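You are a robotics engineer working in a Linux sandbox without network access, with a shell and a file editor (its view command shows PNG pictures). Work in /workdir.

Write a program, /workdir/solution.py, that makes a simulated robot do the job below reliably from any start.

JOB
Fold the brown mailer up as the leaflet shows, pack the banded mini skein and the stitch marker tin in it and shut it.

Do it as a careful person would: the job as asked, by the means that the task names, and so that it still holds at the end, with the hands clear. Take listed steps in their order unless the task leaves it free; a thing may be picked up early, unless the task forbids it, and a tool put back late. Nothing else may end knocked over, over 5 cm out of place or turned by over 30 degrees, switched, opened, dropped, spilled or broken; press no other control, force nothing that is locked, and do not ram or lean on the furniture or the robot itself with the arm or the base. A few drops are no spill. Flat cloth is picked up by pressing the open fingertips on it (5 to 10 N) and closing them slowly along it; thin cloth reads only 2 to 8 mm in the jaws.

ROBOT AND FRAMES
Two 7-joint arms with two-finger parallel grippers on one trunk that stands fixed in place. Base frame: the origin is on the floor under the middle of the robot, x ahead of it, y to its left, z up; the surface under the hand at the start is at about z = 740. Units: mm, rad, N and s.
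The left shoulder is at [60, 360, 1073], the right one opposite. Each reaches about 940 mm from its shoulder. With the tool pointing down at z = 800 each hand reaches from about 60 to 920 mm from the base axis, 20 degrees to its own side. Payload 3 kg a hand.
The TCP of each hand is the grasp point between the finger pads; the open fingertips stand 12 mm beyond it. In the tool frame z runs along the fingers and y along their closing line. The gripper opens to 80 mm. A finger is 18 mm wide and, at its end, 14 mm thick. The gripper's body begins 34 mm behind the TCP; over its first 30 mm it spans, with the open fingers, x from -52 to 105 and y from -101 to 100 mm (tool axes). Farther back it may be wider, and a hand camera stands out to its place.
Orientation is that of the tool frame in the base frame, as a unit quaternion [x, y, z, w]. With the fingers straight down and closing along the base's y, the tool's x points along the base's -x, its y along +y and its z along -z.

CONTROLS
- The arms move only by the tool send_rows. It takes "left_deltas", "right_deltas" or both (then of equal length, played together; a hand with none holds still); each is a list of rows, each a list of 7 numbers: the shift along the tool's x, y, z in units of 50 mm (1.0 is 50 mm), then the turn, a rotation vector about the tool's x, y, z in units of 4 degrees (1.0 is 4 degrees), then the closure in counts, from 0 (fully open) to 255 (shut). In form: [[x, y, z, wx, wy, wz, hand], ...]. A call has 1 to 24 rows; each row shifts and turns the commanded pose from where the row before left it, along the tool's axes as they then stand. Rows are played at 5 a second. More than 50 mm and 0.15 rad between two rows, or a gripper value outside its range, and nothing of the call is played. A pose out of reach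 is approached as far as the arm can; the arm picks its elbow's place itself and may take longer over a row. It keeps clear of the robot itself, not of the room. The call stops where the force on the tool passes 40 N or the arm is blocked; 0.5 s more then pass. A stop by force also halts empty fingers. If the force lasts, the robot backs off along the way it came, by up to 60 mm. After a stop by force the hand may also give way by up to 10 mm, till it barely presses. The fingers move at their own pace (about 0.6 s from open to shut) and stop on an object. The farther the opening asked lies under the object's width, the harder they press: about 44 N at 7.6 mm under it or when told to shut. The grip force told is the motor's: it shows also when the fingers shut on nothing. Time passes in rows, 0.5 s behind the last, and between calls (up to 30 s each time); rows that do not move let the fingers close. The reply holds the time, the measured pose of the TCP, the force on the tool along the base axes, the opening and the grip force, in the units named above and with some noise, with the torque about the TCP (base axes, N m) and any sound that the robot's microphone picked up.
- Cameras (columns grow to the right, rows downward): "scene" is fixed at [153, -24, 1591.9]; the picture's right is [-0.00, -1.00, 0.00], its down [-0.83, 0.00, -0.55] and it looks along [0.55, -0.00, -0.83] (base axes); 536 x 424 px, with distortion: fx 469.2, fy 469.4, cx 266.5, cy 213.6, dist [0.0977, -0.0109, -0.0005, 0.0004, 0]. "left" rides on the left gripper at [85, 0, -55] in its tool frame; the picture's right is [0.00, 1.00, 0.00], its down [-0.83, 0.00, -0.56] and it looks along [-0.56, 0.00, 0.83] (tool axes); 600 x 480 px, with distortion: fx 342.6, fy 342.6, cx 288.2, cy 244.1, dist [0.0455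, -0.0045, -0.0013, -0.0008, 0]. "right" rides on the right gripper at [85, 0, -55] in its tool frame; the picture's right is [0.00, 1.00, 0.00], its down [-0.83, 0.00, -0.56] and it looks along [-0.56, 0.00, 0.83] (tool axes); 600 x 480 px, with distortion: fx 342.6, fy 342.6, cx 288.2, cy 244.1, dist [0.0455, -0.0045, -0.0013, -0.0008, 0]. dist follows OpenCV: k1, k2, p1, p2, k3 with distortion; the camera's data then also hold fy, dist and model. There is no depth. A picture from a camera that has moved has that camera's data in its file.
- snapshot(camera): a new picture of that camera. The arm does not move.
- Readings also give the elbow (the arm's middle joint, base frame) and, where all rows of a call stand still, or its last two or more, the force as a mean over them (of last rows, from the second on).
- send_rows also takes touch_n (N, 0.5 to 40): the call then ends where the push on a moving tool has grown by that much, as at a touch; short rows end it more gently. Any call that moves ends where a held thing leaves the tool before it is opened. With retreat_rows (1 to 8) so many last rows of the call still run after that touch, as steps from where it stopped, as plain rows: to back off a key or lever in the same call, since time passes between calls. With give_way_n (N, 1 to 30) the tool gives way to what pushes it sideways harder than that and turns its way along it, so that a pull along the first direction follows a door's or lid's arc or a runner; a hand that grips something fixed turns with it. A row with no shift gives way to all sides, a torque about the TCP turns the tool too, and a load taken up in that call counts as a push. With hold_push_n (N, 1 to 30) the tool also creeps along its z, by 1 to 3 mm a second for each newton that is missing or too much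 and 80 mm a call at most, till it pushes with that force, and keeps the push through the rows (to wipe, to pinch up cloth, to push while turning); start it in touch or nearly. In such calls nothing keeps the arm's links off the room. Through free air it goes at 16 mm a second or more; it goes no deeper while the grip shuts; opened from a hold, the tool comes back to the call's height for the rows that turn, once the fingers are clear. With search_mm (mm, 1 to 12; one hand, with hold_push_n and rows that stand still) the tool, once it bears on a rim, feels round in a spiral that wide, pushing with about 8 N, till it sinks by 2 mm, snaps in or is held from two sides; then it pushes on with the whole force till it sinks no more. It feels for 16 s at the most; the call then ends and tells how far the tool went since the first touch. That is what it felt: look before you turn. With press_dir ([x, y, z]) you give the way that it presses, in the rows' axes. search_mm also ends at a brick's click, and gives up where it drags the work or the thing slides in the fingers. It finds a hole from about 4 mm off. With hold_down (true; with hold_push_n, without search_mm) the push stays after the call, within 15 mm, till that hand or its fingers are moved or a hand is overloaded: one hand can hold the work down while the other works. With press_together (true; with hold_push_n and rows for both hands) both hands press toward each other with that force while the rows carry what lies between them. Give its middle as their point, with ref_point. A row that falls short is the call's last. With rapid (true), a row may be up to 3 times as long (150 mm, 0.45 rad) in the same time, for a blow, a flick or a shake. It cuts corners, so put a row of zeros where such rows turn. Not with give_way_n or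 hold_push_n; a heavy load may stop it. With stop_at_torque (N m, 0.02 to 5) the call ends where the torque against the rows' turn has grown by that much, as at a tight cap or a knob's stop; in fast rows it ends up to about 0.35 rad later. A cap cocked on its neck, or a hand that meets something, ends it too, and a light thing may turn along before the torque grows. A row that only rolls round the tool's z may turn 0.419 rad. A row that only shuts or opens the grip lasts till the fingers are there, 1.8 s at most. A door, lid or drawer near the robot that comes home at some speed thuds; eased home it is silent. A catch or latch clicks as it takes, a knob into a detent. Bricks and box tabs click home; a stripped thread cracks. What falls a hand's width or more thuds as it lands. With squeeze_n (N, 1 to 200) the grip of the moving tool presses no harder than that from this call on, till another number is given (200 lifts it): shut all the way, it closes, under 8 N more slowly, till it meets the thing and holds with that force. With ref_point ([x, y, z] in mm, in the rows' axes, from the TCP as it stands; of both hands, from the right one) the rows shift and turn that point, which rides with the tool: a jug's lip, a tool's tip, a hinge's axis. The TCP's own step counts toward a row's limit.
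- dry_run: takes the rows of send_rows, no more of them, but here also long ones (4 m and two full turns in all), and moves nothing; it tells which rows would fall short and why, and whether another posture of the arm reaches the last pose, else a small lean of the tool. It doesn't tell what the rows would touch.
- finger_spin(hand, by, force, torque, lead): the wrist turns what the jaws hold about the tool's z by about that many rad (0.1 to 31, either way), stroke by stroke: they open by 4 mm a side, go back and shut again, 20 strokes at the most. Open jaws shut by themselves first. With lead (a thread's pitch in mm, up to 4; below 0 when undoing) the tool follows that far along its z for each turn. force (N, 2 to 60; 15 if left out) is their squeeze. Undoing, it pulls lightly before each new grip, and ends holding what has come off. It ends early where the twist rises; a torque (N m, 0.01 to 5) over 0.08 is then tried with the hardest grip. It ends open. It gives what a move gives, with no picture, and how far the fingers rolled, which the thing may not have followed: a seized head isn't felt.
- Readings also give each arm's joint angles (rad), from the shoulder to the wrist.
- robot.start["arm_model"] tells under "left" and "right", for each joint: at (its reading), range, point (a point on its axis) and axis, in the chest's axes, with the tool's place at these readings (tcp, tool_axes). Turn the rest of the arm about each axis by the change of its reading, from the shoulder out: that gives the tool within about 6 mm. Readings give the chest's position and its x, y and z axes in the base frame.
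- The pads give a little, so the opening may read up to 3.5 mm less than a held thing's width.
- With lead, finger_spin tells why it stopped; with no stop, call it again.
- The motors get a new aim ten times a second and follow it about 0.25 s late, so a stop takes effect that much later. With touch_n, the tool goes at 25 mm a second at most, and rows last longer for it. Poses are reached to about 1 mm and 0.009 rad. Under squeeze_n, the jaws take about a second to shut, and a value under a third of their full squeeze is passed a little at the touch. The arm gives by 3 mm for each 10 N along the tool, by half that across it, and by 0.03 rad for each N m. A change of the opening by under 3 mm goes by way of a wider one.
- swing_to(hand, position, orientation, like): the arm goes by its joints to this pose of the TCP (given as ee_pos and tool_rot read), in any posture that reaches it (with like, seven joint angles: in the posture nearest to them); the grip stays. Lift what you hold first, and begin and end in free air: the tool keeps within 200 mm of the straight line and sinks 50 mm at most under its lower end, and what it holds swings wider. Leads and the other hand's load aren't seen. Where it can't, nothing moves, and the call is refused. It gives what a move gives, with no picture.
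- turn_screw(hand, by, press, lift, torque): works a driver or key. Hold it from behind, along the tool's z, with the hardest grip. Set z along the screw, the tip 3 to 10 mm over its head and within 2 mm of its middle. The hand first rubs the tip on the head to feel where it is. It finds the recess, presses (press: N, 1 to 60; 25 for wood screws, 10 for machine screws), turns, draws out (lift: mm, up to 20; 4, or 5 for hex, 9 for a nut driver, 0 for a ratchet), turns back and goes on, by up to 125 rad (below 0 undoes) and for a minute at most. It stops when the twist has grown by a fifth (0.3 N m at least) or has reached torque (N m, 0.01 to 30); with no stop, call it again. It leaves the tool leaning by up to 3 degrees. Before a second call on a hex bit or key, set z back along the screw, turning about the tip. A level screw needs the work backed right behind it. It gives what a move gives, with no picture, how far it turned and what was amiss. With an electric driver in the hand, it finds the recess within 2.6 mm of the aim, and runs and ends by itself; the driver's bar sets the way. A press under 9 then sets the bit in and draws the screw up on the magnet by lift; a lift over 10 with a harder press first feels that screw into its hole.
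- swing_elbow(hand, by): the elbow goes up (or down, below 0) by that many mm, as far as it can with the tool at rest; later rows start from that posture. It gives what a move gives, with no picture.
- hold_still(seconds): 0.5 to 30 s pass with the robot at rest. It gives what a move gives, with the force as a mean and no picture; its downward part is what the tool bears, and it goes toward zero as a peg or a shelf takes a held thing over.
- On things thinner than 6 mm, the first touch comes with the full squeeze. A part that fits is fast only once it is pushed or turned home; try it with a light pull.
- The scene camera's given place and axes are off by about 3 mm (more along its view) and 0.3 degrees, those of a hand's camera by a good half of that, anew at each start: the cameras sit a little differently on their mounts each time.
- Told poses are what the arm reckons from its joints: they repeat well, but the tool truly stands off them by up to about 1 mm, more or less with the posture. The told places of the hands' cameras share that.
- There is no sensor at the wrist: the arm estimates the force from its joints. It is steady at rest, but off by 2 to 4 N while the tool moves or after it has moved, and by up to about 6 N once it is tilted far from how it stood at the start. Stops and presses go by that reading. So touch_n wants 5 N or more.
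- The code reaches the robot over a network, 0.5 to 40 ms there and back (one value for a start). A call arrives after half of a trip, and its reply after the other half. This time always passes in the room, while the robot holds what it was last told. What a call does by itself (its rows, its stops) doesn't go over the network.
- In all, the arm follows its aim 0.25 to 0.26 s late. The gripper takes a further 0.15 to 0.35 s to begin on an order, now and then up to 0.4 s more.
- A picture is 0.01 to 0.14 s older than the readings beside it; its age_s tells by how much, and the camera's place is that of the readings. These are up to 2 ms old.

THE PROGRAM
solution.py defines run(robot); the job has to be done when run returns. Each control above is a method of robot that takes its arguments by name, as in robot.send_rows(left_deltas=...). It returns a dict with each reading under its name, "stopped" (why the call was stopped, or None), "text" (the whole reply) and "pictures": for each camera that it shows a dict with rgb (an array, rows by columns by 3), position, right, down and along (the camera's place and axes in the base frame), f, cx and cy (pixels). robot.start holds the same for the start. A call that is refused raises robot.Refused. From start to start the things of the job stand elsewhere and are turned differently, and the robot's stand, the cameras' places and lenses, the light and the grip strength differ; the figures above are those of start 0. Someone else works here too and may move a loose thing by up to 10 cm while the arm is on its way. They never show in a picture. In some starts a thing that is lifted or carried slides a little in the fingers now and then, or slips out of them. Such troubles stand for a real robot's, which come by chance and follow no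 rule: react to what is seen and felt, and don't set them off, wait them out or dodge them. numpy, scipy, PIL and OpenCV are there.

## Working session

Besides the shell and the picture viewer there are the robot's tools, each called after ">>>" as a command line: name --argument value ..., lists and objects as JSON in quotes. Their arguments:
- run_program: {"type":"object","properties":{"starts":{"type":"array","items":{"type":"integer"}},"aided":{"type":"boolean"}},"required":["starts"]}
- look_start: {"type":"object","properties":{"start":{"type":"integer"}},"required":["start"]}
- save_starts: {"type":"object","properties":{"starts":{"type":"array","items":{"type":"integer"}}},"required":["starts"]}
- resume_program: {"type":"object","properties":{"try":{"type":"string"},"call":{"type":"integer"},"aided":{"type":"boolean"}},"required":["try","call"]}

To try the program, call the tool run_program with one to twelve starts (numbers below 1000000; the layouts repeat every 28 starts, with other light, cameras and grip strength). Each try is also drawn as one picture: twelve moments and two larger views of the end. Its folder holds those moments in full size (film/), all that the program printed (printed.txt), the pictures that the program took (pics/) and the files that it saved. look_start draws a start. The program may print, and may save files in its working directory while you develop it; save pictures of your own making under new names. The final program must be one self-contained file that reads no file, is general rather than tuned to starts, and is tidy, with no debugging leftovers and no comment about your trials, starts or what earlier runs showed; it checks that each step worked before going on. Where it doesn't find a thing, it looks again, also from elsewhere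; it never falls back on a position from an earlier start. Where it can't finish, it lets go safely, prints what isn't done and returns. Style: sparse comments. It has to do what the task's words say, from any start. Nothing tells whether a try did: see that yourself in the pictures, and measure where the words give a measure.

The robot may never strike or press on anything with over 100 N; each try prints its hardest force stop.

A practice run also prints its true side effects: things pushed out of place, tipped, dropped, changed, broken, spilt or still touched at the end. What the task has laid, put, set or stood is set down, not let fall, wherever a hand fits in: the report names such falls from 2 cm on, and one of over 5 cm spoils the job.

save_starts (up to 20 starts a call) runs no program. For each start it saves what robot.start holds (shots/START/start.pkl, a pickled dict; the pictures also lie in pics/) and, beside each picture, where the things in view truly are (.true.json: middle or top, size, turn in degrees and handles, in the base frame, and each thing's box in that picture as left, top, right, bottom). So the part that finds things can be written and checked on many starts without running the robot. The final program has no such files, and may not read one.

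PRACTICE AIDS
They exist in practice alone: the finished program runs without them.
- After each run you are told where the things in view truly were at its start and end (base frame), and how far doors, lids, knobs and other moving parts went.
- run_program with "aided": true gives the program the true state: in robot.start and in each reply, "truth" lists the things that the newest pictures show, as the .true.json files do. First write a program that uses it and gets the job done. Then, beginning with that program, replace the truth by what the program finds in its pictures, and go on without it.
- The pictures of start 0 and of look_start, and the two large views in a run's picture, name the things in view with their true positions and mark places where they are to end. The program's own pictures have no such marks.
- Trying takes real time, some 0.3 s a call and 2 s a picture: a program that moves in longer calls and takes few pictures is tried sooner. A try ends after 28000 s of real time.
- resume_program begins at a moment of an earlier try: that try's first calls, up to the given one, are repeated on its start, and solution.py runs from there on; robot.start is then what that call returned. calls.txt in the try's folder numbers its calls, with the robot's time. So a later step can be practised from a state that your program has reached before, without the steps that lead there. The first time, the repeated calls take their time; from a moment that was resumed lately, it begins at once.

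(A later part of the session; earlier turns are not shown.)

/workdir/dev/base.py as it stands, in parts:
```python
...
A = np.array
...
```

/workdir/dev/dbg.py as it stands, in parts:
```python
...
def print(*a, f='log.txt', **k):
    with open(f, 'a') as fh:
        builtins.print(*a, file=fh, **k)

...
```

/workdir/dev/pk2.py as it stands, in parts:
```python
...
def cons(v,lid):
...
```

```bash
cd /workdir/dev; cat scene.py plan.py pack.py dbg.py e5.py lg.sh env.py
```

```text
def match(score, points, shape, yaws, ring):
    """The best place for a shape in a map, and its worth: the mean score within it less that round it."""
    step = points[1, 0, 0] - points[0, 0, 0]
    around = (cv2.distanceTransform(np.uint8(shape == 0), cv2.DIST_L2, 3) * step <= ring) & (shape == 0)
    stencil, n, best = np.float32(shape / shape.sum() - around / around.sum()), len(shape), (-9, None)
    for yaw in yaws:
        turned = cv2.warpAffine(stencil, cv2.getRotationMatrix2D((n // 2, n // 2), float(yaw), 1), (n, n))
        _, worth, _, (j, i) = cv2.minMaxLoc(cv2.filter2D(np.float32(score), -1, turned, borderType=cv2.BORDER_CONSTANT))
        if worth > best[0]:
            best = worth, Place(points[i, j], yaw)
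    return best


def ramp(value, low, high):
    return np.clip((value - low) / (high - low), 0, 1)


TINT = {'skein': lambda rgb: ramp(purple(rgb), .05, .15), 'tin': lambda rgb: ramp(teal(rgb), .03, .12)}


def find_thing(name, views, centre=(650, 0), half=700, floor=TABLE):
    step = 3 if half > 200 else 1
    points = grid(centre, half, step, floor + 17)
    rgb, seen = mosaic(views, points)
    x, y, _ = np.abs(np.moveaxis(grid((0, 0), 75, step, 0), -1, 0))
    if name == 'tin':
        worth, place = match(TINT[name](rgb) * seen, points, (np.hypot(x, y) < 22.5) * 1., [0], 10)
    else:
        worth, place = match(TINT[name](rgb) * seen, points, ((x > 17) & (x < 54) & (y < 16)) * 1., range(0, 180, 2 * step), 17)
    place.worth = worth
    return place if worth > .45 else None


def find_blank(views):
    points = grid((650, 0), 700, 7, TABLE + 3)
    rgb, seen = mosaic(views, points)
    shape = Mailer(x=0, y=0, z=0, yaw=0).mask(lambda p: p[:, 1::-1] / 7 + 48, (97, 97))
    worth, M = match(ramp(tan(rgb), .06, .13) * seen, points, shape * 1., range(0, 360, 3), 28)
    blank = Mailer(**pose_of(M)).fit(views, dict(x=15, y=15, yaw=4))
    blank.worth = worth
    return blank if blank.share > .6 else None


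class Table:
    """What a look from above tells of the table's edges and of the things to be left alone."""

    def __init__(self, views, blank, things):
        self.points = grid((650, 0), 800, 4, TABLE)
        xy = self.points[..., :2]
        rgb, seen = mosaic(views, self.points)
        colour = np.ptp(rgb, axis=-1) / (rgb.max(-1) + 8) * seen
        bare = seen & (colour < .13) & (rgb.min(-1) > 55)
        own = self.spread(blank.mask(self.pixel, seen.shape)) < 10
        for name, T in things.items():
            x, y, _ = np.abs(np.moveaxis(T.local(self.points), -1, 0))
            own |= np.hypot(np.maximum(x - 40 * (name == 'skein'), 0), y) < 45
        self.edges = self.find_edges(bare, seen & ~bare & ~own & (purple(rgb) < .02), blank.place().world(PIVOT)[:2])
        other = np.uint8(((colour > .2) | (tan(rgb) > .05)) & seen & ~own & (self.margin(xy) > 12))
        other = cv2.morphologyEx(other, cv2.MORPH_OPEN, np.ones((4, 4), np.uint8))
        count, groups = cv2.connectedComponents(np.uint8(self.spread(other & (tan(rgb) > .05)) < 70))
        for k in range(1, count):
            drawings = np.argwhere((groups == k) & (other > 0) & (tan(rgb) > .05))[:, ::-1]
            if len(drawings) > 150:
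                hull = cv2.convexHull(np.int32(drawings))
                cv2.fillConvexPoly(other, hull, 1)
                cv2.polylines(other, [hull], True, 1, 12)
        self.distance = np.float32(self.spread(other) - self.spread(1 - other))
        self.bare = np.float32(self.spread(cv2.medianBlur(np.uint8(~bare & ~own), 5)))
        self.rgb = rgb * seen[..., None]

    @staticmethod
    def spread(mask):
        return 4 * np.minimum(cv2.distanceTransform(np.uint8(mask == 0), cv2.DIST_L2, 5), 999)

    def pixel(self, points):
        return (points[..., :2] - self.points[0, 0, :2])[..., ::-1] / 4

    def find_edges(self, bare, brown, inside):
        """The longest straight border between table top and floor, and those at right angles to it."""
        _, patch, stats, _ = cv2.connectedComponentsWithStats(cv2.morphologyEx(np.uint8(brown), cv2.MORPH_OPEN, np.ones((5, 5), np.uint8)))
        floor = (patch > 0) & (stats[patch, cv2.CC_STAT_TOP] < self.pixel(inside)[1])
        slope = np.stack(np.gradient(cv2.GaussianBlur(np.float32(floor) - bare, (0, 0), 2)), -1)
        border = bare & (self.spread(floor) < 7) & (np.linalg.norm(slope, axis=-1) > .2)
        at, outward = self.points[border][:, :2] - inside, slope[border] / np.linalg.norm(slope[border], axis=1, keepdims=True)

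        def line(angle):
            normal = A([cos(angle), sin(angle)])
            votes = np.convolve(np.histogram((at @ normal)[outward @ normal > .95], np.arange(60, 600, 2))[0], np.ones(3), 'same')
            return votes.max(), angle, normal, inside @ normal + 63 + 2 * votes.argmax()
        main = max(map(line, np.arange(0, 360, .5)), key=lambda l: l[0])
        return [l[2:] for l in map(line, main[1] + A([0, 90, 270])) if l[0] > 15]

    def margin(self, points):
        """How far points lie within the table's edges."""
        return np.min([offset - points[..., :2] @ normal for normal, offset in self.edges + [(A([-1, 0]), -180)]], 0)

    def room(self, points):
        """How far points are from the other things, which are low or lean away."""
        return sample(self.distance, self.pixel(points).reshape(len(points), -1, 2)).reshape(points.shape[:-1]) + .7 * (points[..., 2] - TABLE)

NOTCHES = {'front': [(1, 0, 139), (0, -1, 56)], 'back': [(1, 0, 139), (0, 1, 56)], 'tuck': [(1, 0, 82.2), (.336, .942, 233.2)]}
OUTLINE = np.unique(np.vstack([outline for outline, _ in RIMS.values()]), axis=0)
WALL_ROOM = [corners((-60, 10), (-280, 0), (25,)), corners((-45, 10), (0, 312), (0,)), corners((-128, 76), (0, 315), (46,)), corners((-45, 10), (0, 400), (110,))]
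SIDE_ROOM = [corners((-275, 275), (-125, 95), (8,)), corners((-345, 345), (-30, 20), (28,))]


def over(value, limit):
    return np.maximum(A(value) - limit, 0)


def notch(h, M, which, clear, z):
    """The shut fingers in a notch of the flat blank, that far from both of its edges."""
    side, edges = which[0], NOTCHES[which[1]]
    R = down(-90 * SIDE[h] - M.yaw)
    normals = A([[side * nx, ny] for nx, ny, _ in edges])
    reach = A([d for *_, d in edges]) + np.abs(normals @ R[:2, :2]) @ [9, 14] + clear
    return M.at([*np.linalg.solve(normals, reach), z], R, 0)


def best_stroke(way):
    """The two opposite notches by which the hands take the blank furthest along its way, and how far."""
    choices = []
    for side, far, order in itertools.product((-1, 1), ('back', 'tuck'), (1, -1)):
        pair, spare = dict(zip(HANDS[::order], [(side, 'front'), (-side, far)])), []
        for W in way:
            poses = [notch(h, W, pair[h], 8, 0) for h in HANDS]
            spare.append(min(poses[0][0][1] - poses[1][0][1] - 170, *[225 - abs(stretch(h, p) - 475) for h, p in zip(HANDS, poses)]))
        n = next((i for i, v in enumerate(spare) if v < 0), len(way))
        choices.append((n, min(spare[:n + 1]), pair))
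    return max(choices, key=lambda c: c[:2])[::2]


def hand_points(pose, gap):
    fingers = corners((-9, 9), (-gap / 2 - 14, -gap / 2, gap / 2, gap / 2 + 14), (TIP,))
    return pose[0] + np.vstack([fingers, corners((-20, 20), np.linspace(-102, 102, 7), (-34, -118)), [(-52, 0, -44), (98, 0, -48), (114, 0, -68)],
                                corners((-45, 45), (-45, 45), (-120, -200))]) @ pose[1].T


class Plan:
    """Where the walls are folded, where the box is finished, and the way on which the blank is slid there."""

    def __init__(self, table, start, sides=(1, -1)):
        self.table, self.start = table, start
        self.work = min((Place([x, side * y, TABLE], -90 - 8 * side, side)
                         for side in sides for x in range(480, 531, 10) for y in range(-250, -49, 20)), key=self.work_cost)
        if self.work.side > 0:
            self.flat = min((Place([x, y, TABLE], yaw) for x in range(350, 561, 10) for y in range(-290, -29, 20)
                             for yaw in range(-115, -74, 5) if yaw >= -105 or y < -150), key=self.flat_cost)
            self.way = self.best_way()
            self.free = self.free_map()

    def work_cost(self, M):
        t, (x, y, _) = self.table, M.o
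        return (abs(x - 500) + .3 * abs(M.side * y + 150) + .15 * np.linalg.norm(M.o - self.start.o) + 25 * (M.side < 0)
                + 5 * over(25, t.margin(M.world(RIMS['base'][0]))).max() + .3 * over(10, t.margin(M.world(corners((-245, 245), (0,), (0,))))).sum()
                + 5 * over(15, t.room(M.world(np.vstack(SIDE_ROOM)))).max())

    def flat_cost(self, M):
        t, (x, y, _) = self.table, M.o
        far = stretch('right', M.at([-26, 300, 0], down(0)))
        room = t.room(M.world(np.vstack(WALL_ROOM + [OUTLINE]))).min()
        return (.15 * np.linalg.norm(M.o - self.work.o) + .05 * np.linalg.norm(M.o - self.start.o) + .5 * abs(M.yaw + 98)
                + .3 * over(far, 660) + 5 * over(far, 695) + .2 * over(y, -80) + .3 * over(40, room) + 3 * over(15, room)
                + 3 * over(15, t.margin(M.world(RIMS['base'][0]))).max() + .2 * over(10, t.margin(M.world([(-26, -135, 0), (-26, 298, 0)]))).sum())

    def way_by(self, spot):
        """Straight to the spot, round on it, and straight on."""
        turn = wrap(self.flat.yaw - self.start.yaw)
        stops = A([(*p[:2], self.start.yaw + turn * t) for p, t in ((self.start.world(PIVOT), 0), (spot, 0), (spot, 1), (self.flat.world(PIVOT), 1))])
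        way = [s for a, b in zip(stops, stops[1:]) for s in np.linspace(a, b, int(np.linalg.norm((b - a) * [1, 1, 3]) / 17) + 2)[1:]]
        return [self.start] + [Place([x, y, TABLE] - rot('z', yaw) @ PIVOT, yaw) for x, y, yaw in way]

    def best_way(self):
        t, ends = self.table, A([M.world(PIVOT) for M in (self.start, self.flat)])
        spots = grid(ends.mean(0), 200, 20, TABLE).reshape(-1, 3)
        shapes = A([(OUTLINE - PIVOT) @ rot('z', self.start.yaw + turn).T for turn in np.linspace(0, wrap(self.flat.yaw - self.start.yaw), 30)])
        swept = [spots[:, None] + shapes.reshape(-1, 3)] + [(end + (spots - end) * k)[:, None] + shape
                                                           for end, shape in zip(ends, shapes[[0, -1]]) for k in (.25, .5, .75)]
        cost = (np.linalg.norm(spots[:, None] - ends, axis=2).sum(1) + .2 * np.linalg.norm(spots[:, :2] - [520, 0], axis=1)
                + 5 * over(130, t.margin(spots)) + sum(w * over(25, t.room(s).min(1)) for w, s in zip([8] + [2] * 6, swept)))
        return self.way_by(spots[cost.argmin()])

    def free_map(self):
        """How far each point of the table is from where the blank and the hands will pass."""
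        t = self.table
        used = np.zeros(t.distance.shape, np.uint8)
        for W in self.way:
            used |= Mailer(**pose_of(W)).mask(t.pixel, used.shape)
            for finger in t.pixel(W.world(np.vstack([corners((-163, 163), (-80, 80), (0,)), corners((-101, 101), (237,), (0,))]))):
                cv2.circle(used, tuple(map(int, finger)), 5, 1, -1)
        for lump in ([self.flat.world(r) for r in WALL_ROOM[:2]] + [self.work.world(r) for r in SIDE_ROOM]
                     + [np.vstack([M.world(corners((-235, 235), (-70, 70), (0,))) for M in (self.flat, self.work)])]):
            cv2.fillConvexPoly(used, cv2.convexHull(np.int32(t.pixel(lump))), 1)
        return np.float32(t.spread(used))

    def shrink_to(self, box):
        t = self.table
        lump = t.pixel(box.world(corners((-160, 160), (-90, 140), (0,))))
        self.free = np.float32(t.spread(cv2.fillConvexPoly(np.zeros(t.distance.shape, np.uint8), cv2.convexHull(np.int32(lump)), 1)))

WIDTH = {'skein': 35, 'tin': 48}
BODY = {'skein': corners((-38, 0, 38), (0,), (-17,)), 'tin': A([(0, 0, -17.)])}


def grips(name, packing):
    """Ways to hold a thing, as fingertips and rotation in its own frame, each with a cost."""
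    if name == 'tin':
        return [(0, A([0, 0, -8. if packing else -12]), down(heading)) for heading in range(0, 360, 15)]
    holds = [(37, 15, 0)] if packing else [(0, 0, 0)] + list(itertools.product((40,), (0, 15, 25, 35), range(-20, 21, 5)))
    out = []
    for (off, lean, roll), end, camera in itertools.product(holds, (0, 180), (0, 180)):
        if lean < 25 or not camera:
            tips = [-off, 0, -14 + 9 * sin(lean) + 33 * abs(sin(roll))]
            R = rot('x', roll) @ rot('y', -lean) @ down(camera)
            out.append((.1 * off + .1 * lean + abs(roll), rot('z', end) @ tips, rot('z', end) @ R))
    return out


class Chooser:
    """Chooses how to take the skein or the tin, and where to put it by."""

    def __init__(self, plan, things, box=None):
        self.plan, self.table, self.things, self.box = plan, plan.table, things, box

    def awkward(self, name, h, pose, box=None):
        points, reach = hand_points(pose, WIDTH[name] + 20), stretch(h, pose)
        cost = (.02 * abs(reach - 480) + .3 * over(reach, 690) + 10 * over(reach, 712) + over(270, reach) + .02 * abs(twist(h, pose)) + 3 * over(abs(twist(h, pose)), 140)
                + 2 * over(8, self.table.room(points)).max() + .1 * over(SIDE[h] * pose[0][1], 0))
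        for other, T in self.things.items():
            if other != name:
                cost += 3 * over(WIDTH[other] / 2 + 10, np.linalg.norm(points[:8, None, :2] - T.world(BODY[other])[:, :2], axis=2)).max()
        if box:
            local = box.local(points)
            for middle, half in (((0, 0, 0), (110, 70, 85)), ((0, 80, 150), (155, 45, 95))):
                cost += 3 * over((A(half) - np.abs(local - middle)).min(1), 0).max()
        return cost

    def picks(self, name, T, packing=False):
        box = self.box or packing and self.plan.work
        return sorted(((cost + self.awkward(name, h, T.at(*grip), box), h, grip) for h in HANDS for cost, *grip in grips(name, packing)), key=lambda c: c[0])

    def clearance(self, name, places):
        """How well the thing would lie out of the way, and on the table, at these places."""
        t, points = self.table, A([T.world(BODY[name]) for T in places])
        gaps = [sample(self.plan.free, t.pixel(points)), t.room(points) + 10, t.margin(points) - 10, sample(t.bare, t.pixel(points)) + 10]
        gaps += [np.linalg.norm(points - p, axis=2) - 45 for other, T in self.things.items() if other != name for p in T.world(BODY[other])]
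        return A(gaps).min(2) - WIDTH[name] / 2

    def in_the_way(self, name):
        return self.clearance(name, [self.things[name]])[0, 0] < 10

    def parking(self, name):
        T, (_, h, grip) = self.things[name], self.picks(name, self.things[name])[0]
        spots = grid((550, 50), 560, 16, T.o[2]).reshape(-1, 3)
        spots = spots[(self.table.margin(spots) > 30) & (np.abs(np.linalg.norm((spots - SHOULDER[h])[:, :2], axis=1) - 540) < 280)]
        places = [Place(p, yaw) for p in spots for yaw in T.yaw + np.arange(0, 360, 45 if name == 'skein' else 90)]
        gaps = self.clearance(name, places)
        costs = 4 * over(20, gaps.min(0)) + .2 * over(50, gaps).sum(0) + [.05 * np.linalg.norm(P.o - T.o) + .03 * abs(wrap(P.yaw - T.yaw)) for P in places]
        best = np.inf, None
        for i in np.argsort(costs):
            cost = costs[i] + (self.awkward(name, h, places[i].at(*grip)) if costs[i] < best[0] else 0)
            if cost < best[0]:
                best = min(best, (cost + over(self.picks(name, places[i], True)[0][0], 15), places[i]), key=lambda c: c[0])
        self.cost = best[0]
        return h, grip, best[1]

import builtins, traceback, pickle
np.set_printoptions(precision=1, suppress=True, linewidth=200)
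SHORT = {'front wall': 'F', 'back wall': 'B', 'lid': 'lid', 'tuck flap': 'tuck', 'left front ear': 'lfe', 'left back ear': 'lbe', 'right front ear': 'rfe', 'right back ear': 'rbe', 'left outer wall': 'lo', 'left wall top': 'lt', 'left inner wall': 'li', 'right outer wall': 'ro', 'right wall top': 'rt', 'right inner wall': 'ri', 'left lid wing': 'lw', 'right lid wing': 'rw'}
TRUE = {}
FLIP = [1]

def print(*a, f='log.txt', **k):
    with open(f, 'a') as fh:
        builtins.print(*a, file=fh, **k)

def angles(T, old={}):
    s = ''
    for k, v in SHORT.items():
        t = T.get('brown mailer ' + k)
        if t and abs(t['now'] - old.get(v, 0)) > 1.5:
            old[v] = t['now']; s += '%s=%.0f ' % (v, t['now'])
    for k, v in (('brown mailer', 'M'), ('banded mini skein', 'S'), ('stitch marker tin', 'T')):
        m = T.get(k)
        if m and np.abs(A([*m['centre'], m.get('yaw', 999), m.get('tilt', 99)]) - old.get(v, 0)).max() > 1.5:
            old[v] = [*m['centre'], m.get('yaw', 999), m.get('tilt', 99)]; s += '|%s %d %d %d y%d t%d' % (v, *old[v])
    return s

def true_place(r=None, k='brown mailer'):
    m = TRUE[k]
    return Place([m['centre'][0], m['centre'][1] * FLIP[0], 740], m['yaw'] if FLIP[0] > 0 else wrap(180 - m['yaw']))

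def true_state():
    M = true_place()
    s = dict(x=M.o[0], y=M.o[1], z=740., yaw=M.yaw)
    for k in SHORT:
        if 'brown mailer ' + k in TRUE:
            n = k.replace(' wall', '').replace(' flap', '').replace('lid wing', 'wing')
            if FLIP[0] < 0 and n.split()[0] in HANDS: n = OTHER[n.split()[0]] + n[n.index(' '):]
            s[n] = TRUE['brown mailer ' + k]['now']
    return s

class Spy:
    def __init__(self, robot, n=0):
        self._r = robot; self.start = robot.start; self.Refused = robot.Refused; self.n = n; self.M = None
        TRUE.update({t['name']: t for t in robot.start.get('truth', [])})
    def __getattr__(self, name):
        def call(**k):
            r = getattr(self._r, name)(**k)
            if name == 'dry_run': return r
            self.n += 1
            T = {t['name']: t for t in r.get('truth', [])}; TRUE.update({k: {**TRUE.get(k, {}), **t} for k, t in T.items()})
            st = [f for f in traceback.extract_stack()[:-1] if f.name not in ('play', 'move', 'shift', 'jaws', 'wait', 'leave', 'travel', '<lambda>', 'both', 'pinch')][-1]
            M = Place([*TRUE['brown mailer']['centre'][:2], 740], TRUE['brown mailer']['yaw']) if 'brown mailer' in TRUE else self.M() if self.M else Place([0, 0, 740], 0)
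            s = ''
            for h in HANDS:
                if h + '_deltas' in k:
                    p = A(r[h + '_ee_pos']) + Rot.from_quat(r[h + '_tool_rot']).as_matrix()[:, 2] * TIP
                    F = A(r[h + '_wrist_force']) @ M.R
                    s += ' %s(%.0f %.0f %.1f)%sw%.1f' % (h[0], *M.local(p), 'F(%.0f %.0f %.0f)' % tuple(F) if np.linalg.norm(F) > 6 else '', r[h + '_width'])
            odd = [l[:130] for l in r['text'].split('\n') if not l.startswith(('left_', 'right_', 'chest', 'time', 'left joints', 'right joints', 'stops so')) and name not in ('snapshot', 'swing_to')]
            odd = ['touch' if 'as much as' in l else l for l in odd]
            s += ' ' + angles(T) + ' ' + ' '.join(odd)
            if s.strip(): print('%d %.0fs %s%s' % (self.n, r.get('time', 0), st.name if name != 'snapshot' else 'pic', s))
            with open('trace.pkl', 'ab') as fh:
                pickle.dump((self.n, name, {a: b for a, b in r.items() if a != 'pictures'}), fh)
            return r
        return call

import time, zlib, base64
SHOTS = []
_snap = Arms.snapshot
def _snapshot(self, h):
    s = _snap(self, h); SHOTS.append((h, s)); return s
Arms.snapshot = _snapshot

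def dump(job, kind, before, **k):
    with open('looks.pkl', 'ab') as fh:
        pickle.dump(dict(kind=kind, shots=list(SHOTS), white=job.white, card=job.card, before=before and before.state, true=true_state() if TRUE else None,
                         things={n: TRUE.get(n) for n in ('banded mini skein', 'stitch marker tin')}, flip=FLIP[0], **k), fh)
    del SHOTS[:]

Plain = Job
class Job(Plain):
    first = -1
    def views(self, *hands, **k):
        FLIP[0] = self.mirror
        if SHOTS: dump(self, 'other', self.mailer)
        return Plain.views(self, *hands, **k)
    def look(self, aim=()):
        old = self.mailer
        try: Plain.look(self, aim)
        finally:
            dump(self, 'look', old, expected=dict(aim))
            m = self.mailer
            if TRUE:
                T = m.but(true_state())
                print('LOOK', getattr(old, 'scores', ''), ' '.join('%.1f' % wrap(m[k] - T[k]) for k in ('x', 'y', 'yaw')), ' '.join('%s %.0f(%.0f)' % (k, m[k], T[k]) for k in PANELS if abs(m[k] - T[k]) > (12 if 'ear' in k else 4.5)))
            else: print('LOOK', getattr(old, 'scores', ''), ' '.join('%s %.0f' % (k, m[k]) for k in ['x', 'y', 'yaw', *aim]))
    def steps(self):
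        for i, s in enumerate(Plain.steps(self)):
            if i < self.first: continue
            if i > LAST: return
            print('STEP', i, s[0], 'after call', SPY.n)
            t, pl = self.plan.table, lambda P: (P.o, P.yaw)
            pickle.dump(dict(i=i, white=self.white, card=self.card, mirror=self.mirror, latched=self.latched, let_in=self.let_in, mailer=self.mailer.state, things={k: pl(v) for k, v in self.things.items()}, work=pl(self.plan.work),
                 edges=t.edges, distance=np.int16(np.clip(t.distance, -99, 99)), bare=np.int16(np.clip(t.bare, -99, 99))), open('state%d.pkl' % i, 'wb'))
            yield s
    def bring(self):
        if not STATE: return Plain.bring(self)
        s = pickle.loads(zlib.decompress(base64.b64decode(STATE)))
        for k in ('white', 'card', 'mirror', 'latched', 'let_in'): setattr(self, k, s[k])
        self.first, self.mailer, self.things = s['i'], Mailer(**s['mailer']), {k: Place(*v) for k, v in s['things'].items()}
        if self.mirror < 0: self.a = Arms(Mirrored(self.a.robot, self.a.last))
        self.plan = p = Plan.__new__(Plan); p.table = t = Table.__new__(Table); p.work = Place(*s['work'])
        t.points, t.edges, t.distance, t.bare = grid((650, 0), 800, 4, TABLE), s['edges'], np.float32(s['distance']), np.float32(s['bare'])
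        self.look()

_run = run
def run(robot):
    global SPY
    SPY = Spy(robot)
    try: _run(SPY)
    except Exception: print(traceback.format_exc())
    builtins.print(''.join(l[:150].rstrip() + '\n' for l in open('log.txt') if l.startswith(('Hitch', 'Not done', 'The mailer', 'Traceback'))))
# usage: lg.sh run 'from-regex' 'to-regex' [width]
awk "/$2/{p=1} p{print} p&&/$3/&&c++>=0{if(n>0)exit} p{n++}" /workdir/runs/$1/log.txt | grep -v "stand_by\|overview\| look l" | sed 's/stopped in row.*/STOP/; s/the force on the tool passed its limit.*/force/; s/ y999 t99//g; s/ [0-9]*s / /; s/  */ /g' | cut -c1-${4:-150}
import sys,pickle,glob,time; sys.path.insert(0,'/workdir/dev')
import os
for f in ('base','view','model','fold','lid','scene','plan','pack'):
    if os.path.exists('/workdir/dev/%s.py'%f): exec(open('/workdir/dev/%s.py'%f).read())
np.set_printoptions(precision=1,suppress=True,linewidth=200)
from lay import layout
def survey(d):
    pics=pickle.load(open(d+'/survey.pkl','rb'))
    for i,(h,r) in enumerate(pics):
        if 'left_ee_pos' in r: continue
        for k,y in zip(HANDS,(380,-130)):
            p,R,_=Place([0,0,740],0).at([640 if i<2 else 400,y,380],down(180,-18))
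            r.update({k+'_ee_pos':p,k+'_tool_rot':Rot.from_matrix(R).as_quat(),k+'_width':80,k+'_elbow':[150,-360*SIDE[k],1390]})
    white={h:colour_cast([r['pictures'][h]['rgb'] for k,r in pics if k==h]) for h in HANDS}
    return [View(r['pictures'][h],r,white[h]) for h,r in pics]
def sheet(ims,n,path='/tmp/m.png'):
    ims=[np.clip(i,0,255).astype(np.uint8) for i in ims]; ims=[i if i.ndim==3 else np.dstack([i]*3) for i in ims]
    while len(ims)%n: ims.append(ims[0]*0)
    cv2.imwrite(path,np.vstack([np.hstack(ims[i:i+n]) for i in range(0,len(ims),n)])[:,:,::-1])
def flipviews(V):
    for v in V: v.eye=v.eye*[1,-1,1]; v.P=v.P*[1,-1,1]
def draw_plan(T,P,th,label):
    im=T.rgb.copy(); im[np.abs(T.distance)<5]=(255,0,0); im[(P.free>0)&(P.free<5)]=(255,255,0)
    for W,c in ((P.flat,(0,0,255)),):
        m=Mailer(x=W.o[0],y=W.o[1],z=TABLE,yaw=W.yaw).mask(T.pixel,im.shape); cv2.drawContours(im,cv2.findContours(m,0,1)[0],-1,c,1)
    cv2.polylines(im,[np.int32(T.pixel(P.work.world(RIMS['base'][0])))],True,(0,255,0),1)
    for n,X in th.items():
        for p in T.pixel(X.world(BODY[n])): cv2.circle(im,tuple(map(int,p)),WIDTH[n]//8,(0,255,255),2)
    im=im[::-1,::-1][80:-75,20:-45].copy()
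    cv2.putText(im,label,(5,20),0,.7,(255,255,0),2); return im
def looks(d):
    f=open(glob.glob('/workdir/runs/%s'%d)[0]+'/looks.pkl','rb'); o=[]
    while True:
        try: L=pickle.load(f)
        except EOFError: return o
        L['views']=[View(*s,L['white'][h],L['card'][h]) for h,s in L['shots']]; o.append(L)
def overlay(v,m,c=(0,255,0),im=None):
    im=v.rgb.copy() if im is None else im
    cv2.drawContours(im,cv2.findContours(m.mask(v.pixel,im.shape),cv2.RETR_LIST,1)[0],-1,c,1); return im
def trace(d):
    f=open(glob.glob('/workdir/runs/%s'%d)[0]+'/trace.pkl','rb'); o={}
    while True:
        try: n,name,r=pickle.load(f)
        except EOFError: return o
        o[n]=r
```

```bash
cd /workdir/dev; cat ed.py; cp -r /workdir/dev /workdir/dev_058; sh lg.sh 058_start0 'STEP 1 ' 'STEP 2 ' 170; sh lg.sh 058_start9 'fold_back' 'STEP 2 ' 170;  sh lg.sh 058_start7 'fold_back' 'STEP 2 ' 170
```

```text
def ed(f,*pairs):
    f='/workdir/dev/'+f; s=open(f).read()
    for a,b in zip(pairs[::2],pairs[1::2]):
        if s.count(a)!=1: print('!! %d matches in %s: %s'%(s.count(a),f,a[:70]))
        s=s.replace(a,b)
    open(f,'w').write(s)
STEP 1 folding the front and back after call 78
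79 fold_front l(-24 -138 5.5)w0.0 r(24 16 60.4)w79.6 
80 press r(24 16 10.5)w79.6 
81 press r(24 16 7.3)w79.6 touch
82 press r(23 17 7.0)F(2 -5 13)w79.6 
83 fold_front l(-24 -121 12.0)w0.0 
84 fold_front l(-24 -26 35.9)w0.0 F=132 
85 fold_front l(-24 -18 26.1)F(-3 -4 17)w0.0 F=148 lfe=-29 rfe=-29 
86 let_go r(24 15 26.8)w79.6 F=150 lfe=-31 rfe=-31 
87 pull_back r(-8 256 6.8)w69.8 lfe=-34 rfe=-34 
88 scoop r(-11 199 45.5)w69.8 tuck=83 lfe=-36 rfe=-36 
89 scoop r(-12 226 44.9)w16.6 
90 scoop r(-12 226 44.9)w2.5 tuck=90 lfe=-38 rfe=-38 
91 pull_back r(-12 177 163.4)w2.5 F=151 B=37 lid=11 tuck=43 
92 pull_back r(-11 27 214.5)w2.5 B=94 lid=7 tuck=-9 lfe=-40 rfe=-40 
94 pull_back r(-11 128 199.6)w2.5 B=61 lid=5 tuck=24 
95 pull_back r(-11 129 198.3)w50.0 B=58 lid=2 tuck=19 
96 pull_back r(-11 128 239.0)w50.0 B=44 lid=1 tuck=16 
97 fold_back r(-28 150 25.5)w0.0 B=53 
98 fold_back r(-26 62 54.0)w0.0 B=90 
99 fold_back l(-24 -35 44.4)w0.0 r(-25 30 37.3)F(-1 3 5)w0.0 F=120 B=129 lid=-6 lfe=-21 rfe=-21 |M 424 -128 741 y-99 t0 
100 fold_back l(-24 -33 44.6)w0.0 r(-25 29 32.8)F(0 1 6)w0.0 F=122 B=135 lid=-18 |M 422 -127 741 y-99 t0 touch
102 fold_back l(-25 -83 44.2)w0.0 r(-24 114 56.9)w0.0 F=90 B=79 lid=-8 |M 413 -126 741 y-98 t0 
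103 fold_back l(-79 -116 109.9)w0.0 r(202 175 111.0)w0.0 
LOOK [(0, 68), (-6562, 24), (-1420, 53)] 0.0 -3.8 0.7 lid -15(-8) tuck 22(16)
STEP 2 folding the ears in after call 108
136 fold_back r(-28 146 24.8)w0.0 B=54 
137 fold_back r(-27 59 53.6)w0.0 B=93 
138 fold_back l(-25 -36 43.4)w0.0 r(-26 28 37.1)F(3 4 8)w0.0 F=119 B=130 lid=-7 lfe=-17 rfe=-17 |M 414 -88 741 y-81 t0 
139 fold_back l(-24 -36 43.5)w0.0 r(-26 26 33.8)F(1 2 10)w0.0 B=136 lid=-18 lbe=-3 rbe=-3 touch
141 fold_back l(-27 -86 43.4)w0.0 r(-23 110 57.7)w0.0 F=90 B=80 lid=-7 lbe=-1 rbe=-1 |M 405 -89 741 y-79 t0 
142 fold_back l(-82 -118 108.8)w0.0 r(203 169 110.5)w0.0 
LOOK [(0, 89), (-5565, 30), (-135, 88)] -2.5 -0.2 -0.6 back 75(80)
STEP 2 folding the ears in after call 147
83 fold_back r(-28 148 25.8)w0.0 B=54 lfe=-33 rfe=-33 
84 fold_back r(-27 60 53.7)w0.0 B=93 
85 fold_back l(-25 -36 43.9)w0.0 r(-26 27 37.5)F(0 6 9)w0.0 F=119 B=130 lid=-7 lfe=-17 rfe=-17 |M 481 -171 741 y-102 t0 
86 fold_back l(-24 -37 44.1)w0.0 r(-27 22 29.9)F(2 5 30)w0.0 B=143 lid=-29 lbe=-12 rbe=-12 
87 fold_back B=148 lid=-38 lbe=-28 rbe=-28 
88 fold_back l(-25 -94 44.4)w0.0 r(-26 107 37.8)w0.0 F=89 B=84 lid=-17 lbe=-11 rbe=-11 
89 fold_back l(-78 -129 110.3)w0.0 r(199 184 69.8)w0.0 
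LOOK [(0, 90), (-4554, 29), (-115, 88)] -0.6 2.0 0.2 
STEP 2 folding the ears in after call 94
```

```bash
cd /workdir/dev; sh lg.sh 058_start9 'STEP 7 ' 'NONE' 175
```

```text
STEP 7 packing the skein after call 292
295 take l(-382 33 59.7)w79.9 
297 take l(-387 44 35.8)w48.8 
298 take l(-387 44 5.8)w48.8 
299 take l(-387 44 5.9)w17.0 |S 625 270 752 
300 take l(-387 43 20.3)w16.6 |S 624 270 767 
301 pack l(-254 -47 159.6)w15.9 |S 488 123 888 
302 pack l(-48 6 95.7)w15.9 |S 511 -89 824 
303 set_down l(-48 7 95.4)w15.9 
304 set_down l(-49 7 70.4)w15.9 |S 512 -88 799 
305 set_down l(-49 7 70.4)w41.1 |S 517 -87 755 
306 set_down l(-49 7 94.5)w41.1 
308 pack l(-153 -105 251.3)w41.1 
LOOK [(0, 96), (-80, 96), (-114, 96)] -1.6 0.3 0.3 
STEP 8 packing the tin after call 313
316 take r(155 166 64.3)w79.9 
318 take r(155 162 39.1)w61.8 lid=-8 
319 take r(169 151 9.4)w61.8 |M 507 -106 741 y-95 t0|S 519 -81 755 
320 take r(169 151 9.5)w46.2 
321 take r(169 151 23.9)w46.2 |T 645 -289 764 y-56 t0 
322 pack r(252 -66 150.2)w46.2 |T 416 -351 890 y161 t0 
323 pack r(253 -66 116.6)w46.2 |T 417 -352 856 y161 t0 
324 pack r(-28 -24 51.1)w46.2 |M 505 -106 741 y-95 t0|T 480 -75 791 y160 t31 
325 set_down r(-28 -24 51.2)w46.2 
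326 set_down r(-28 -23 25.9)w46.2 |T 480 -75 766 y160 t31 
327 set_down r(-28 -23 25.9)w54.4 |S 521 -81 755|T 479 -75 752 y163 t0 
328 set_down r(-27 -23 50.8)w54.4 
329 pack r(150 -120 247.6)w54.4 
LOOK [(0, 96), (-80, 96), (-124, 96)] -0.9 0.5 -0.1 tuck 10(16)
STEP 9 creasing the flaps of the lid after call 334
335 crease r(117 65 125.1)w59.9 
336 crease r(117 70 125.0)w2.6 |M 502 -104 742 y-96 t0|S 518 -80 755|T 476 -73 752 y162 t0 
337 take_tuck l(-212 39 200.0)w44.0 
338 take_tuck l(-55 79 201.0)w44.0 
339 take_tuck l(-55 81 201.1)w2.6 tuck=10 |M 500 -105 742 y-95 t0|S 516 -81 755|T 474 -73 752 y162 t0 
340 crease l(-56 48 171.2)w2.6 tuck=101 |T 476 -73 752 y161 t0 
342 crease l(-56 59 192.6)w2.6 tuck=56 
343 crease r(117 70 125.2)w39.6 
344 crease r(177 69 124.9)w39.6 
345 fold_wing r(132 120 113.7)w39.6 
346 fold_wing r(74 58 127.8)w39.6 rw=109 |S 514 -79 755|T 474 -71 752 y161 t0 
347 fold_wing r(59 54 128.9)w39.6 rw=126 
348 fold_wing r(51 63 126.1)w16.6 rw=158 |S 516 -80 755|T 475 -73 752 y162 t0 
350 fold_wing r(56 53 128.3)w39.2 rw=128 
351 fold_wing r(96 53 128.9)w39.2 rw=93 
352 fold_wing r(192 55 128.2)w39.2 
353 drop_tuck l(-57 58 192.6)w29.6 
354 drop_tuck l(-165 57 192.7)w29.6 
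356 drop_tuck l(-236 1 185.9)w43.7 
357 drop_tuck l(-242 0 170.4)w43.7 
LOOK [(0, 98), (-217, 94), (-128, 98)] -1.2 0.7 0.4 
STEP 10 lowering the lid after call 362
363 take_tuck r(213 41 199.5)w44.4 
364 take_tuck r(58 54 192.5)w44.4 
365 take_tuck r(58 54 194.6)F(-0 2 8)w2.6 
366 fold_wing l(-133 115 113.8)w39.6 
367 fold_wing l(-74 52 127.6)w39.6 lw=107 |M 498 -105 742 y-95 t0|S 514 -80 755|T 473 -73 752 y162 t0 
368 fold_wing l(-61 52 128.2)w40.0 lw=123 |M 495 -106 741 y-95 t0|S 510 -81 755|T 469 -74 752 y163 t0 
369 fold_wing l(-51 69 126.3)w17.0 lid=-12 tuck=60 lw=158 |M 489 -104 742 y-95 t0|S 505 -79 755|T 464 -72 753 y162 t0 
371 fold_wing l(-57 58 128.4)w40.3 lw=128 
372 fold_wing l(-98 60 128.8)w40.3 lw=92 
373 fold_wing l(-192 60 128.2)w40.3 
374 lower r(58 -58 118.0)F(-0 2 6)w2.6 lid=57 tuck=58 |M 495 -104 741 y-95 t0|S 509 -78 755|T 469 -71 752 y163 t0 
376 lower r(58 -34 155.9)w2.6 lid=36 |M 497 -104 742 y-95 t0|S 511 -79 755 
377 drop_tuck r(58 -34 155.9)w29.6 lid=32 
378 drop_tuck r(169 -35 155.4)w29.6 
379 drop_tuck r(230 -0 199.9)w29.6 
380 drop_tuck r(240 -1 170.7)w43.7 
LOOK [(0, 96), (-250, 89), (-107, 95)] -1.8 0.3 0.0 
STEP 11 shutting the lid after call 385
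386 tuck_in l(-14 -39 178.1)w0.0 r(23 43 92.8)w75.5 |M 493 -104 741 y-96 t0|S 508 -79 755|T 467 -71 752 y163 t0 
387 tuck_in l(-14 -46 102.5)w0.0 r(24 33 86.9)w75.8 lid=51 tuck=108 |M 495 -104 741 y-97 t0|S 510 -79 755|T 469 -70 752 y161 t0 
388 tuck_in l(-14 -56 71.8)w0.0 r(21 26 78.4)w75.5 lid=69 tuck=102 |M 495 -106 741 y-99 t0|S 511 -81 755|T 471 -70 752 y160 t0 
389 tuck_in l(-144 -110 149.7)w0.0 tuck=101 
390 tuck_in r(20 27 72.3)F(5 1 20)w75.8 lid=85 tuck=93 |M 490 -106 741 y-99 t0|S 507 -81 756|T 467 -70 752 y159 t1 
392 tuck_in r(17 90 135.7)w75.5 
LOOK [(0, 98), (-920, 83), (-128, 98)] -1.2 0.2 -0.4 lid 94(85) tuck 86(93)
The mailer is folded, packed and shut.
```

```bash
cd /workdir/dev; sh lg.sh 058_start0 'STEP 11 ' 'NONE' 130;  sh lg.sh 058_start7 'STEP 11 ' 'NONE' 130; sh lg.sh 058_start3 'STEP 5 ' 'Hitch' 130 | tail -32; cat pk2.py
```

```text
STEP 11 shutting the lid after call 417
418 tuck_in l(-13 -38 177.4)w0.0 r(26 44 93.6)w76.0 |M 486 -148 741 y-101 t0|S 503 -174 755|T 472 -117 752 y138 t0 
419 tuck_in l(-12 -44 102.5)w0.0 r(26 34 86.9)w76.0 lid=51 tuck=108 
420 tuck_in l(-11 -56 71.9)w0.0 r(24 26 78.5)w76.0 lid=70 tuck=102 |M 488 -150 741 y-104 t0|S 503 -177 755|T 474 -117 752 y135 t0 
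421 tuck_in l(-143 -108 149.8)w0.0 tuck=99 |M 486 -150 741 y-104 t0 
422 tuck_in r(21 26 63.4)w76.0 lid=94 tuck=85 |M 483 -151 741 y-104 t0|S 498 -178 755|T 470 -117 752 y135 t0 
424 tuck_in r(17 89 135.8)w76.0 
LOOK [(0, 97), (-111, 95), (-137, 95)] -1.6 -1.3 -0.0 front 94(87)
The mailer is folded, packed and shut.
STEP 11 shutting the lid after call 371
372 tuck_in l(-15 -41 177.9)w0.0 r(26 40 92.8)w75.7 
373 tuck_in l(-14 -48 103.9)F(-1 -6 4)w0.0 r(24 30 86.4)w75.8 lid=49 tuck=108 |M 510 -153 741 y-99 t0|S 501 -177 755|T 468 -183 76
374 tuck_in l(-14 -57 71.3)w0.0 r(24 23 78.0)w75.9 lid=66 tuck=106 |S 499 -178 755|T 466 -183 767 y61 t82 
375 tuck_in l(-146 -109 149.8)w0.0 
376 tuck_in r(22 23 63.6)w76.0 lid=90 tuck=89 rw=89 |M 504 -153 741 y-100 t0|S 492 -180 755|T 461 -186 766 y46 t82 
378 tuck_in r(20 87 136.0)w75.7 
LOOK [(0, 97), (-780, 83), (-133, 97)] -0.5 -1.1 -0.2 right top 90(83) right inner 90(96) right wing 98(89)
The mailer is folded, packed and shut.
160 roll_side r(133 -6 82.4)w50.2 rbe=84 ro=76 rt=7 ri=45 
161 roll_side r(117 -7 78.1)F(1 -1 6)w50.4 rbe=87 ro=83 rt=10 ri=52 
162 roll_side r(103 -7 70.7)F(4 -1 8)w50.2 rbe=91 ro=90 rt=18 ri=58 
163 roll_side r(74 -7 64.7)w50.4 rt=29 ri=65 
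164 roll_side l(-43 -55 38.3)w29.6 
165 roll_side l(-173 -31 125.7)w79.6 
166 roll_side l(-115 111 118.2)w79.6 rt=27 ri=68 
167 roll_side l(-116 27 117.9)w79.6 B=92 lw=2 |M 500 -147 741 y-96 t0 
168 roll_side r(77 -9 31.7)w42.0 ro=88 ri=117 
169 roll_side r(82 -7 29.6)w28.4 ro=90 rt=23 ri=131 |M 498 -149 741 y-96 t0 
170 roll_side r(90 -9 29.1)w9.8 rt=51 ri=126 lw=4 |M 501 -150 742 y-97 t1 
171 roll_side r(91 -9 28.6)w8.8 rt=57 ri=123 
172 roll_side r(91 -9 28.4)w8.8 
173 roll_side r(91 -9 25.5)F(3 -8 28)w10.4 rt=69 ri=109 
174 roll_side r(91 -8 25.8)w10.0 
175 roll_side r(91 -9 25.9)w9.0 ri=112 
176 roll_side r(91 -9 25.9)w9.4 
177 roll_side r(90 -8 25.4)F(6 -7 29)w9.8 ri=109 
178 roll_side r(91 -9 25.7)w9.6 
179 roll_side r(91 -8 25.8)w9.0 ri=111 
180 roll_side r(91 -9 25.9)w9.4 
181 roll_side r(90 -8 25.5)F(4 -7 29)w9.6 ri=109 
182 roll_side r(91 -8 25.8)F(1 1 7)w9.4 
183 roll_side r(91 -8 25.8)F(1 -0 8)w9.0 
184 roll_side r(91 -8 25.9)F(2 -3 9)w9.4 ri=111 
185 roll_side r(91 -8 25.5)F(4 -7 29)w9.6 ri=109 |M 501 -148 741 y-97 t0 
186 roll_side r(91 -8 25.9)w9.6 ri=111 
187 roll_side r(91 -9 26.0)w9.0 
188 roll_side r(91 -9 26.0)w9.2 
189 roll_side r(91 -8 25.7)F(4 -6 29)w9.6 
190 roll_side r(91 -8 25.9)w9.4 
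Hitch: the tabs did not click
import os; os.environ['OMP_NUM_THREADS']='1'
exec(open('/workdir/dev/base.py').read())
import sys
from scipy.optimize import minimize
np.set_printoptions(precision=1,suppress=True)
def boxpts(x,y,h,d=7):
    g=[np.linspace(a,b,int(abs(b-a)/d)+2) for a,b in (x,y,h)]
    P=A(list(itertools.product(*g))); on=sum((np.isclose(P[:,i],s[0])|np.isclose(P[:,i],s[1]))*1 for i,s in enumerate((x,y,h)))
    return P[on>=2]*[1,1,-1]
w=21
parts=[((-9,9),(w,w+15),(0,16)),((-10,10),(w,w+21),(16,31)),((-10,10),(w,w+26),(31,46))]
parts+=[(a,(-b[1],-b[0]),c) for a,b,c in parts]+[((-20,20),(-102,102),(46,130)),((-52,-20),(-16,16),(56,93)),((76,114),(-15,15),(60,90)),((-45,45),(-45,45),(120,250))]
H=np.vstack([boxpts(*p,d=3) for p in parts])
def sdf(P,lo,hi):
    q=np.maximum(A(lo)-P,P-A(hi)); return np.linalg.norm(np.maximum(q,0),axis=1)+np.minimum(q.max(1),0)
RIM=np.vstack([np.linspace([-85,-52.5,69],[85,-52.5,69],60),np.linspace([-85,52.5,69],[85,52.5,69],60),np.linspace([85,-52,70],[85,52,70],40),np.linspace([-85,-52,70],[-85,52,70],40),np.linspace([95,-52,70],[95,52,70],40),np.linspace([-95,-52,70],[-95,52,70],40)])
RIM=np.vstack([RIM-[0,0,d] for d in (0,10,20,35,50)])
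SK=A([[sx*47,sy*9,sz*4] for sx in(-1,1) for sy in(-1,1) for sz in (-1,1)],float)
def cons(v,lid):
    off,lean,hd,ax,ay,x,y,z=v
    R=rot('x',ax)@rot('y',ay)@down(hd); t=A([x,y,z])
    P=H@R.T+t; L=(P-[0,54,68.5])@rot('x',lid)
    c=[(-1.5-L[:,1]).min()-3]
    Q=(RIM-t)@R*[1,1,-1]
    c+=[sdf(Q,[p[0][0],p[1][0],p[2][0]],[p[0][1],p[1][1],p[2][1]]).min()-3 for p in parts]
    B=A([[sx*20,sy*102,-46] for sx in(-1,1) for sy in (-1,1)]); F=A([[sx*9,sy*(w+14),0] for sx in(-1,1) for sy in (-1,1)])@R.T+t
    c+=[50-np.abs(F[:,1]).max(),82-np.abs(F[:,0]).max()]
    S=((SK+[0,0,12]-[off,0,4+9*abs(sin(lean))])@down(0,lean))@R.T+t
    c+=[S[:,2].min()-8-4,52.5-8-4-np.abs(S[:,1]).max(),82-8-np.abs(S[:,0]).max()]
    ax_=S[4]-S[0]; ang=np.degrees(np.arctan2(abs(ax_[1]),abs(ax_[0])))
    m=S.mean(0); seg=m+np.linspace(-.4,.4,15)[:,None]*ax_
    c+=[np.linalg.norm(seg[:,:2]-[float(sys.argv[2]),-22],axis=1).min()-44, 77-8-np.abs(S[:,0]).max()]
    return A(c),m,(round(ang),round(S[:,2].min()-11),round(np.degrees(np.arcsin(R[2,1]))),seg[0],seg[-1])
lid=float(sys.argv[1]); rng=np.random.default_rng(0); res=[]
for k in range(5):
    v=[-38,-22,rng.uniform(-60,30),rng.uniform(10,35),rng.uniform(-10,20),rng.uniform(-50,0),5,65]
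    r=minimize(lambda v:cons(v,lid)[1][2],v,method='SLSQP',bounds=[(-38,-37),(-float(sys.argv[3]),-float(sys.argv[3])+.1),(-100,100),(-10,60),(-50,50),(-80,80),(-50,50),(20,100)],constraints=dict(type='ineq',fun=lambda v:cons(v,lid)[0]),options=dict(maxiter=60,eps=1e-2))
    c,m,ang=cons(r.x,lid)
    if c.min()>-.5: res.append((m[2]-15,r.x,m,ang))
for r in sorted(res,key=lambda r:r[0])[:1]: print(sys.argv[1:],'fall %.0f'%r[0],r[1],r[2],r[3])
```

```bash
cd /workdir/dev; python3 - <<'E'
s=open('pk2.py').read()
s=s[:s.index("    c+=[np.linalg.norm(seg")]+'''    lo=S[S[:,2].argsort()[:4]].mean(0); far=m+ax_/94*55*np.sign(ax_[0])
    c+=[far[0]-26,34-far[0],m[1]-float(sys.argv[2]),8-ang]
    return A(c),m,(round(ang),round(S[:,2].min()-11),round(np.degrees(np.arcsin(R[2,1]))),round(np.degrees(np.arcsin(abs(ax_[2])/94))),far,S[:,2].min())
lid=float(sys.argv[1]); rng=np.random.default_rng(0); res=[]
print(cons([-37,-15,-17,38,20,-48,10,70],lid))
for k in range(3):
    v=[-38,-22,rng.uniform(-30,0),rng.uniform(20,40),rng.uniform(20,40),rng.uniform(-50,0),10,75]
    r=minimize(lambda v:cons(v,lid)[2][-1]+.3*v[-1],v,method='SLSQP',bounds=[(-float(sys.argv[4])-.1,-float(sys.argv[4])),(-float(sys.argv[3]),-float(sys.argv[3])+.1),(-100,100),(-10,60),(-50,50),(-80,80),(-50,50),(20,100)],constraints=dict(type='ineq',fun=lambda v:cons(v,lid)[0]),options=dict(maxiter=40,eps=1e-2))
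    c,m,ang=cons(r.x,lid)
    if c.min()>-.5: res.append((r.fun,r.x,m,ang))
for r in sorted(res,key=lambda r:r[0])[:1]: print(sys.argv[1:],r[1],r[2],r[3])
'''
open('pk3.py','w').write(s)
E
(python3 pk3.py -8 12 15 37; python3 pk3.py -8 12 22 40 | tail -1) & (python3 pk3.py -8 18 15 40| tail -1; python3 pk3.py -8 18 22 40| tail -1); wait
```

```text
['-8', '18', '15', '40'] [-40.1 -15.  -20.6  43.6  17.3 -48.3  17.3  78.5] [-13.8  18.   57.3] (8, 10, -35, 37, array([29.4, 24.1, 23.8]), np.float64(21.358235746874676))
(array([-5.4, 16.5,  7.1, -1. , 17.4, 31.8, 45.8,  0.6, 43.5, -0.7, 60.8,
       11.2, 16.3,  2.8, 13.9, 16.7,  0.9,  7.1, -0.7, -0.9]), array([-16. ,  11.3,  50.7]), (9, 4, -31, 38, array([26.9, 18. , 16.9]), np.float64(14.79987408500812)))
['-8', '12', '15', '37'] [-37.1 -15.  -17.   40.6  16.1 -50.3  11.8  71.7] [-17.2  12.5  54.1] (8, 9, -34, 35, array([27.6, 18.9, 22.9]), np.float64(19.94164918076703))
['-8', '18', '22', '40'] [-40.1 -22.  -19.6  41.9   9.5 -44.6  16.6  74.4] [-10.2  18.   53.3] (8, 7, -36, 36, array([33.8, 24.2, 20.8]), np.float64(18.0592868656339))
['-8', '12', '22', '40'] [-40.1 -22.  -22.6  40.3   7.7 -47.   13.4  69. ] [-12.8  12.   47.5] (3, 1, -34, 37, array([31.1, 14.3, 14.5]), np.float64(12.00000210372685))
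```

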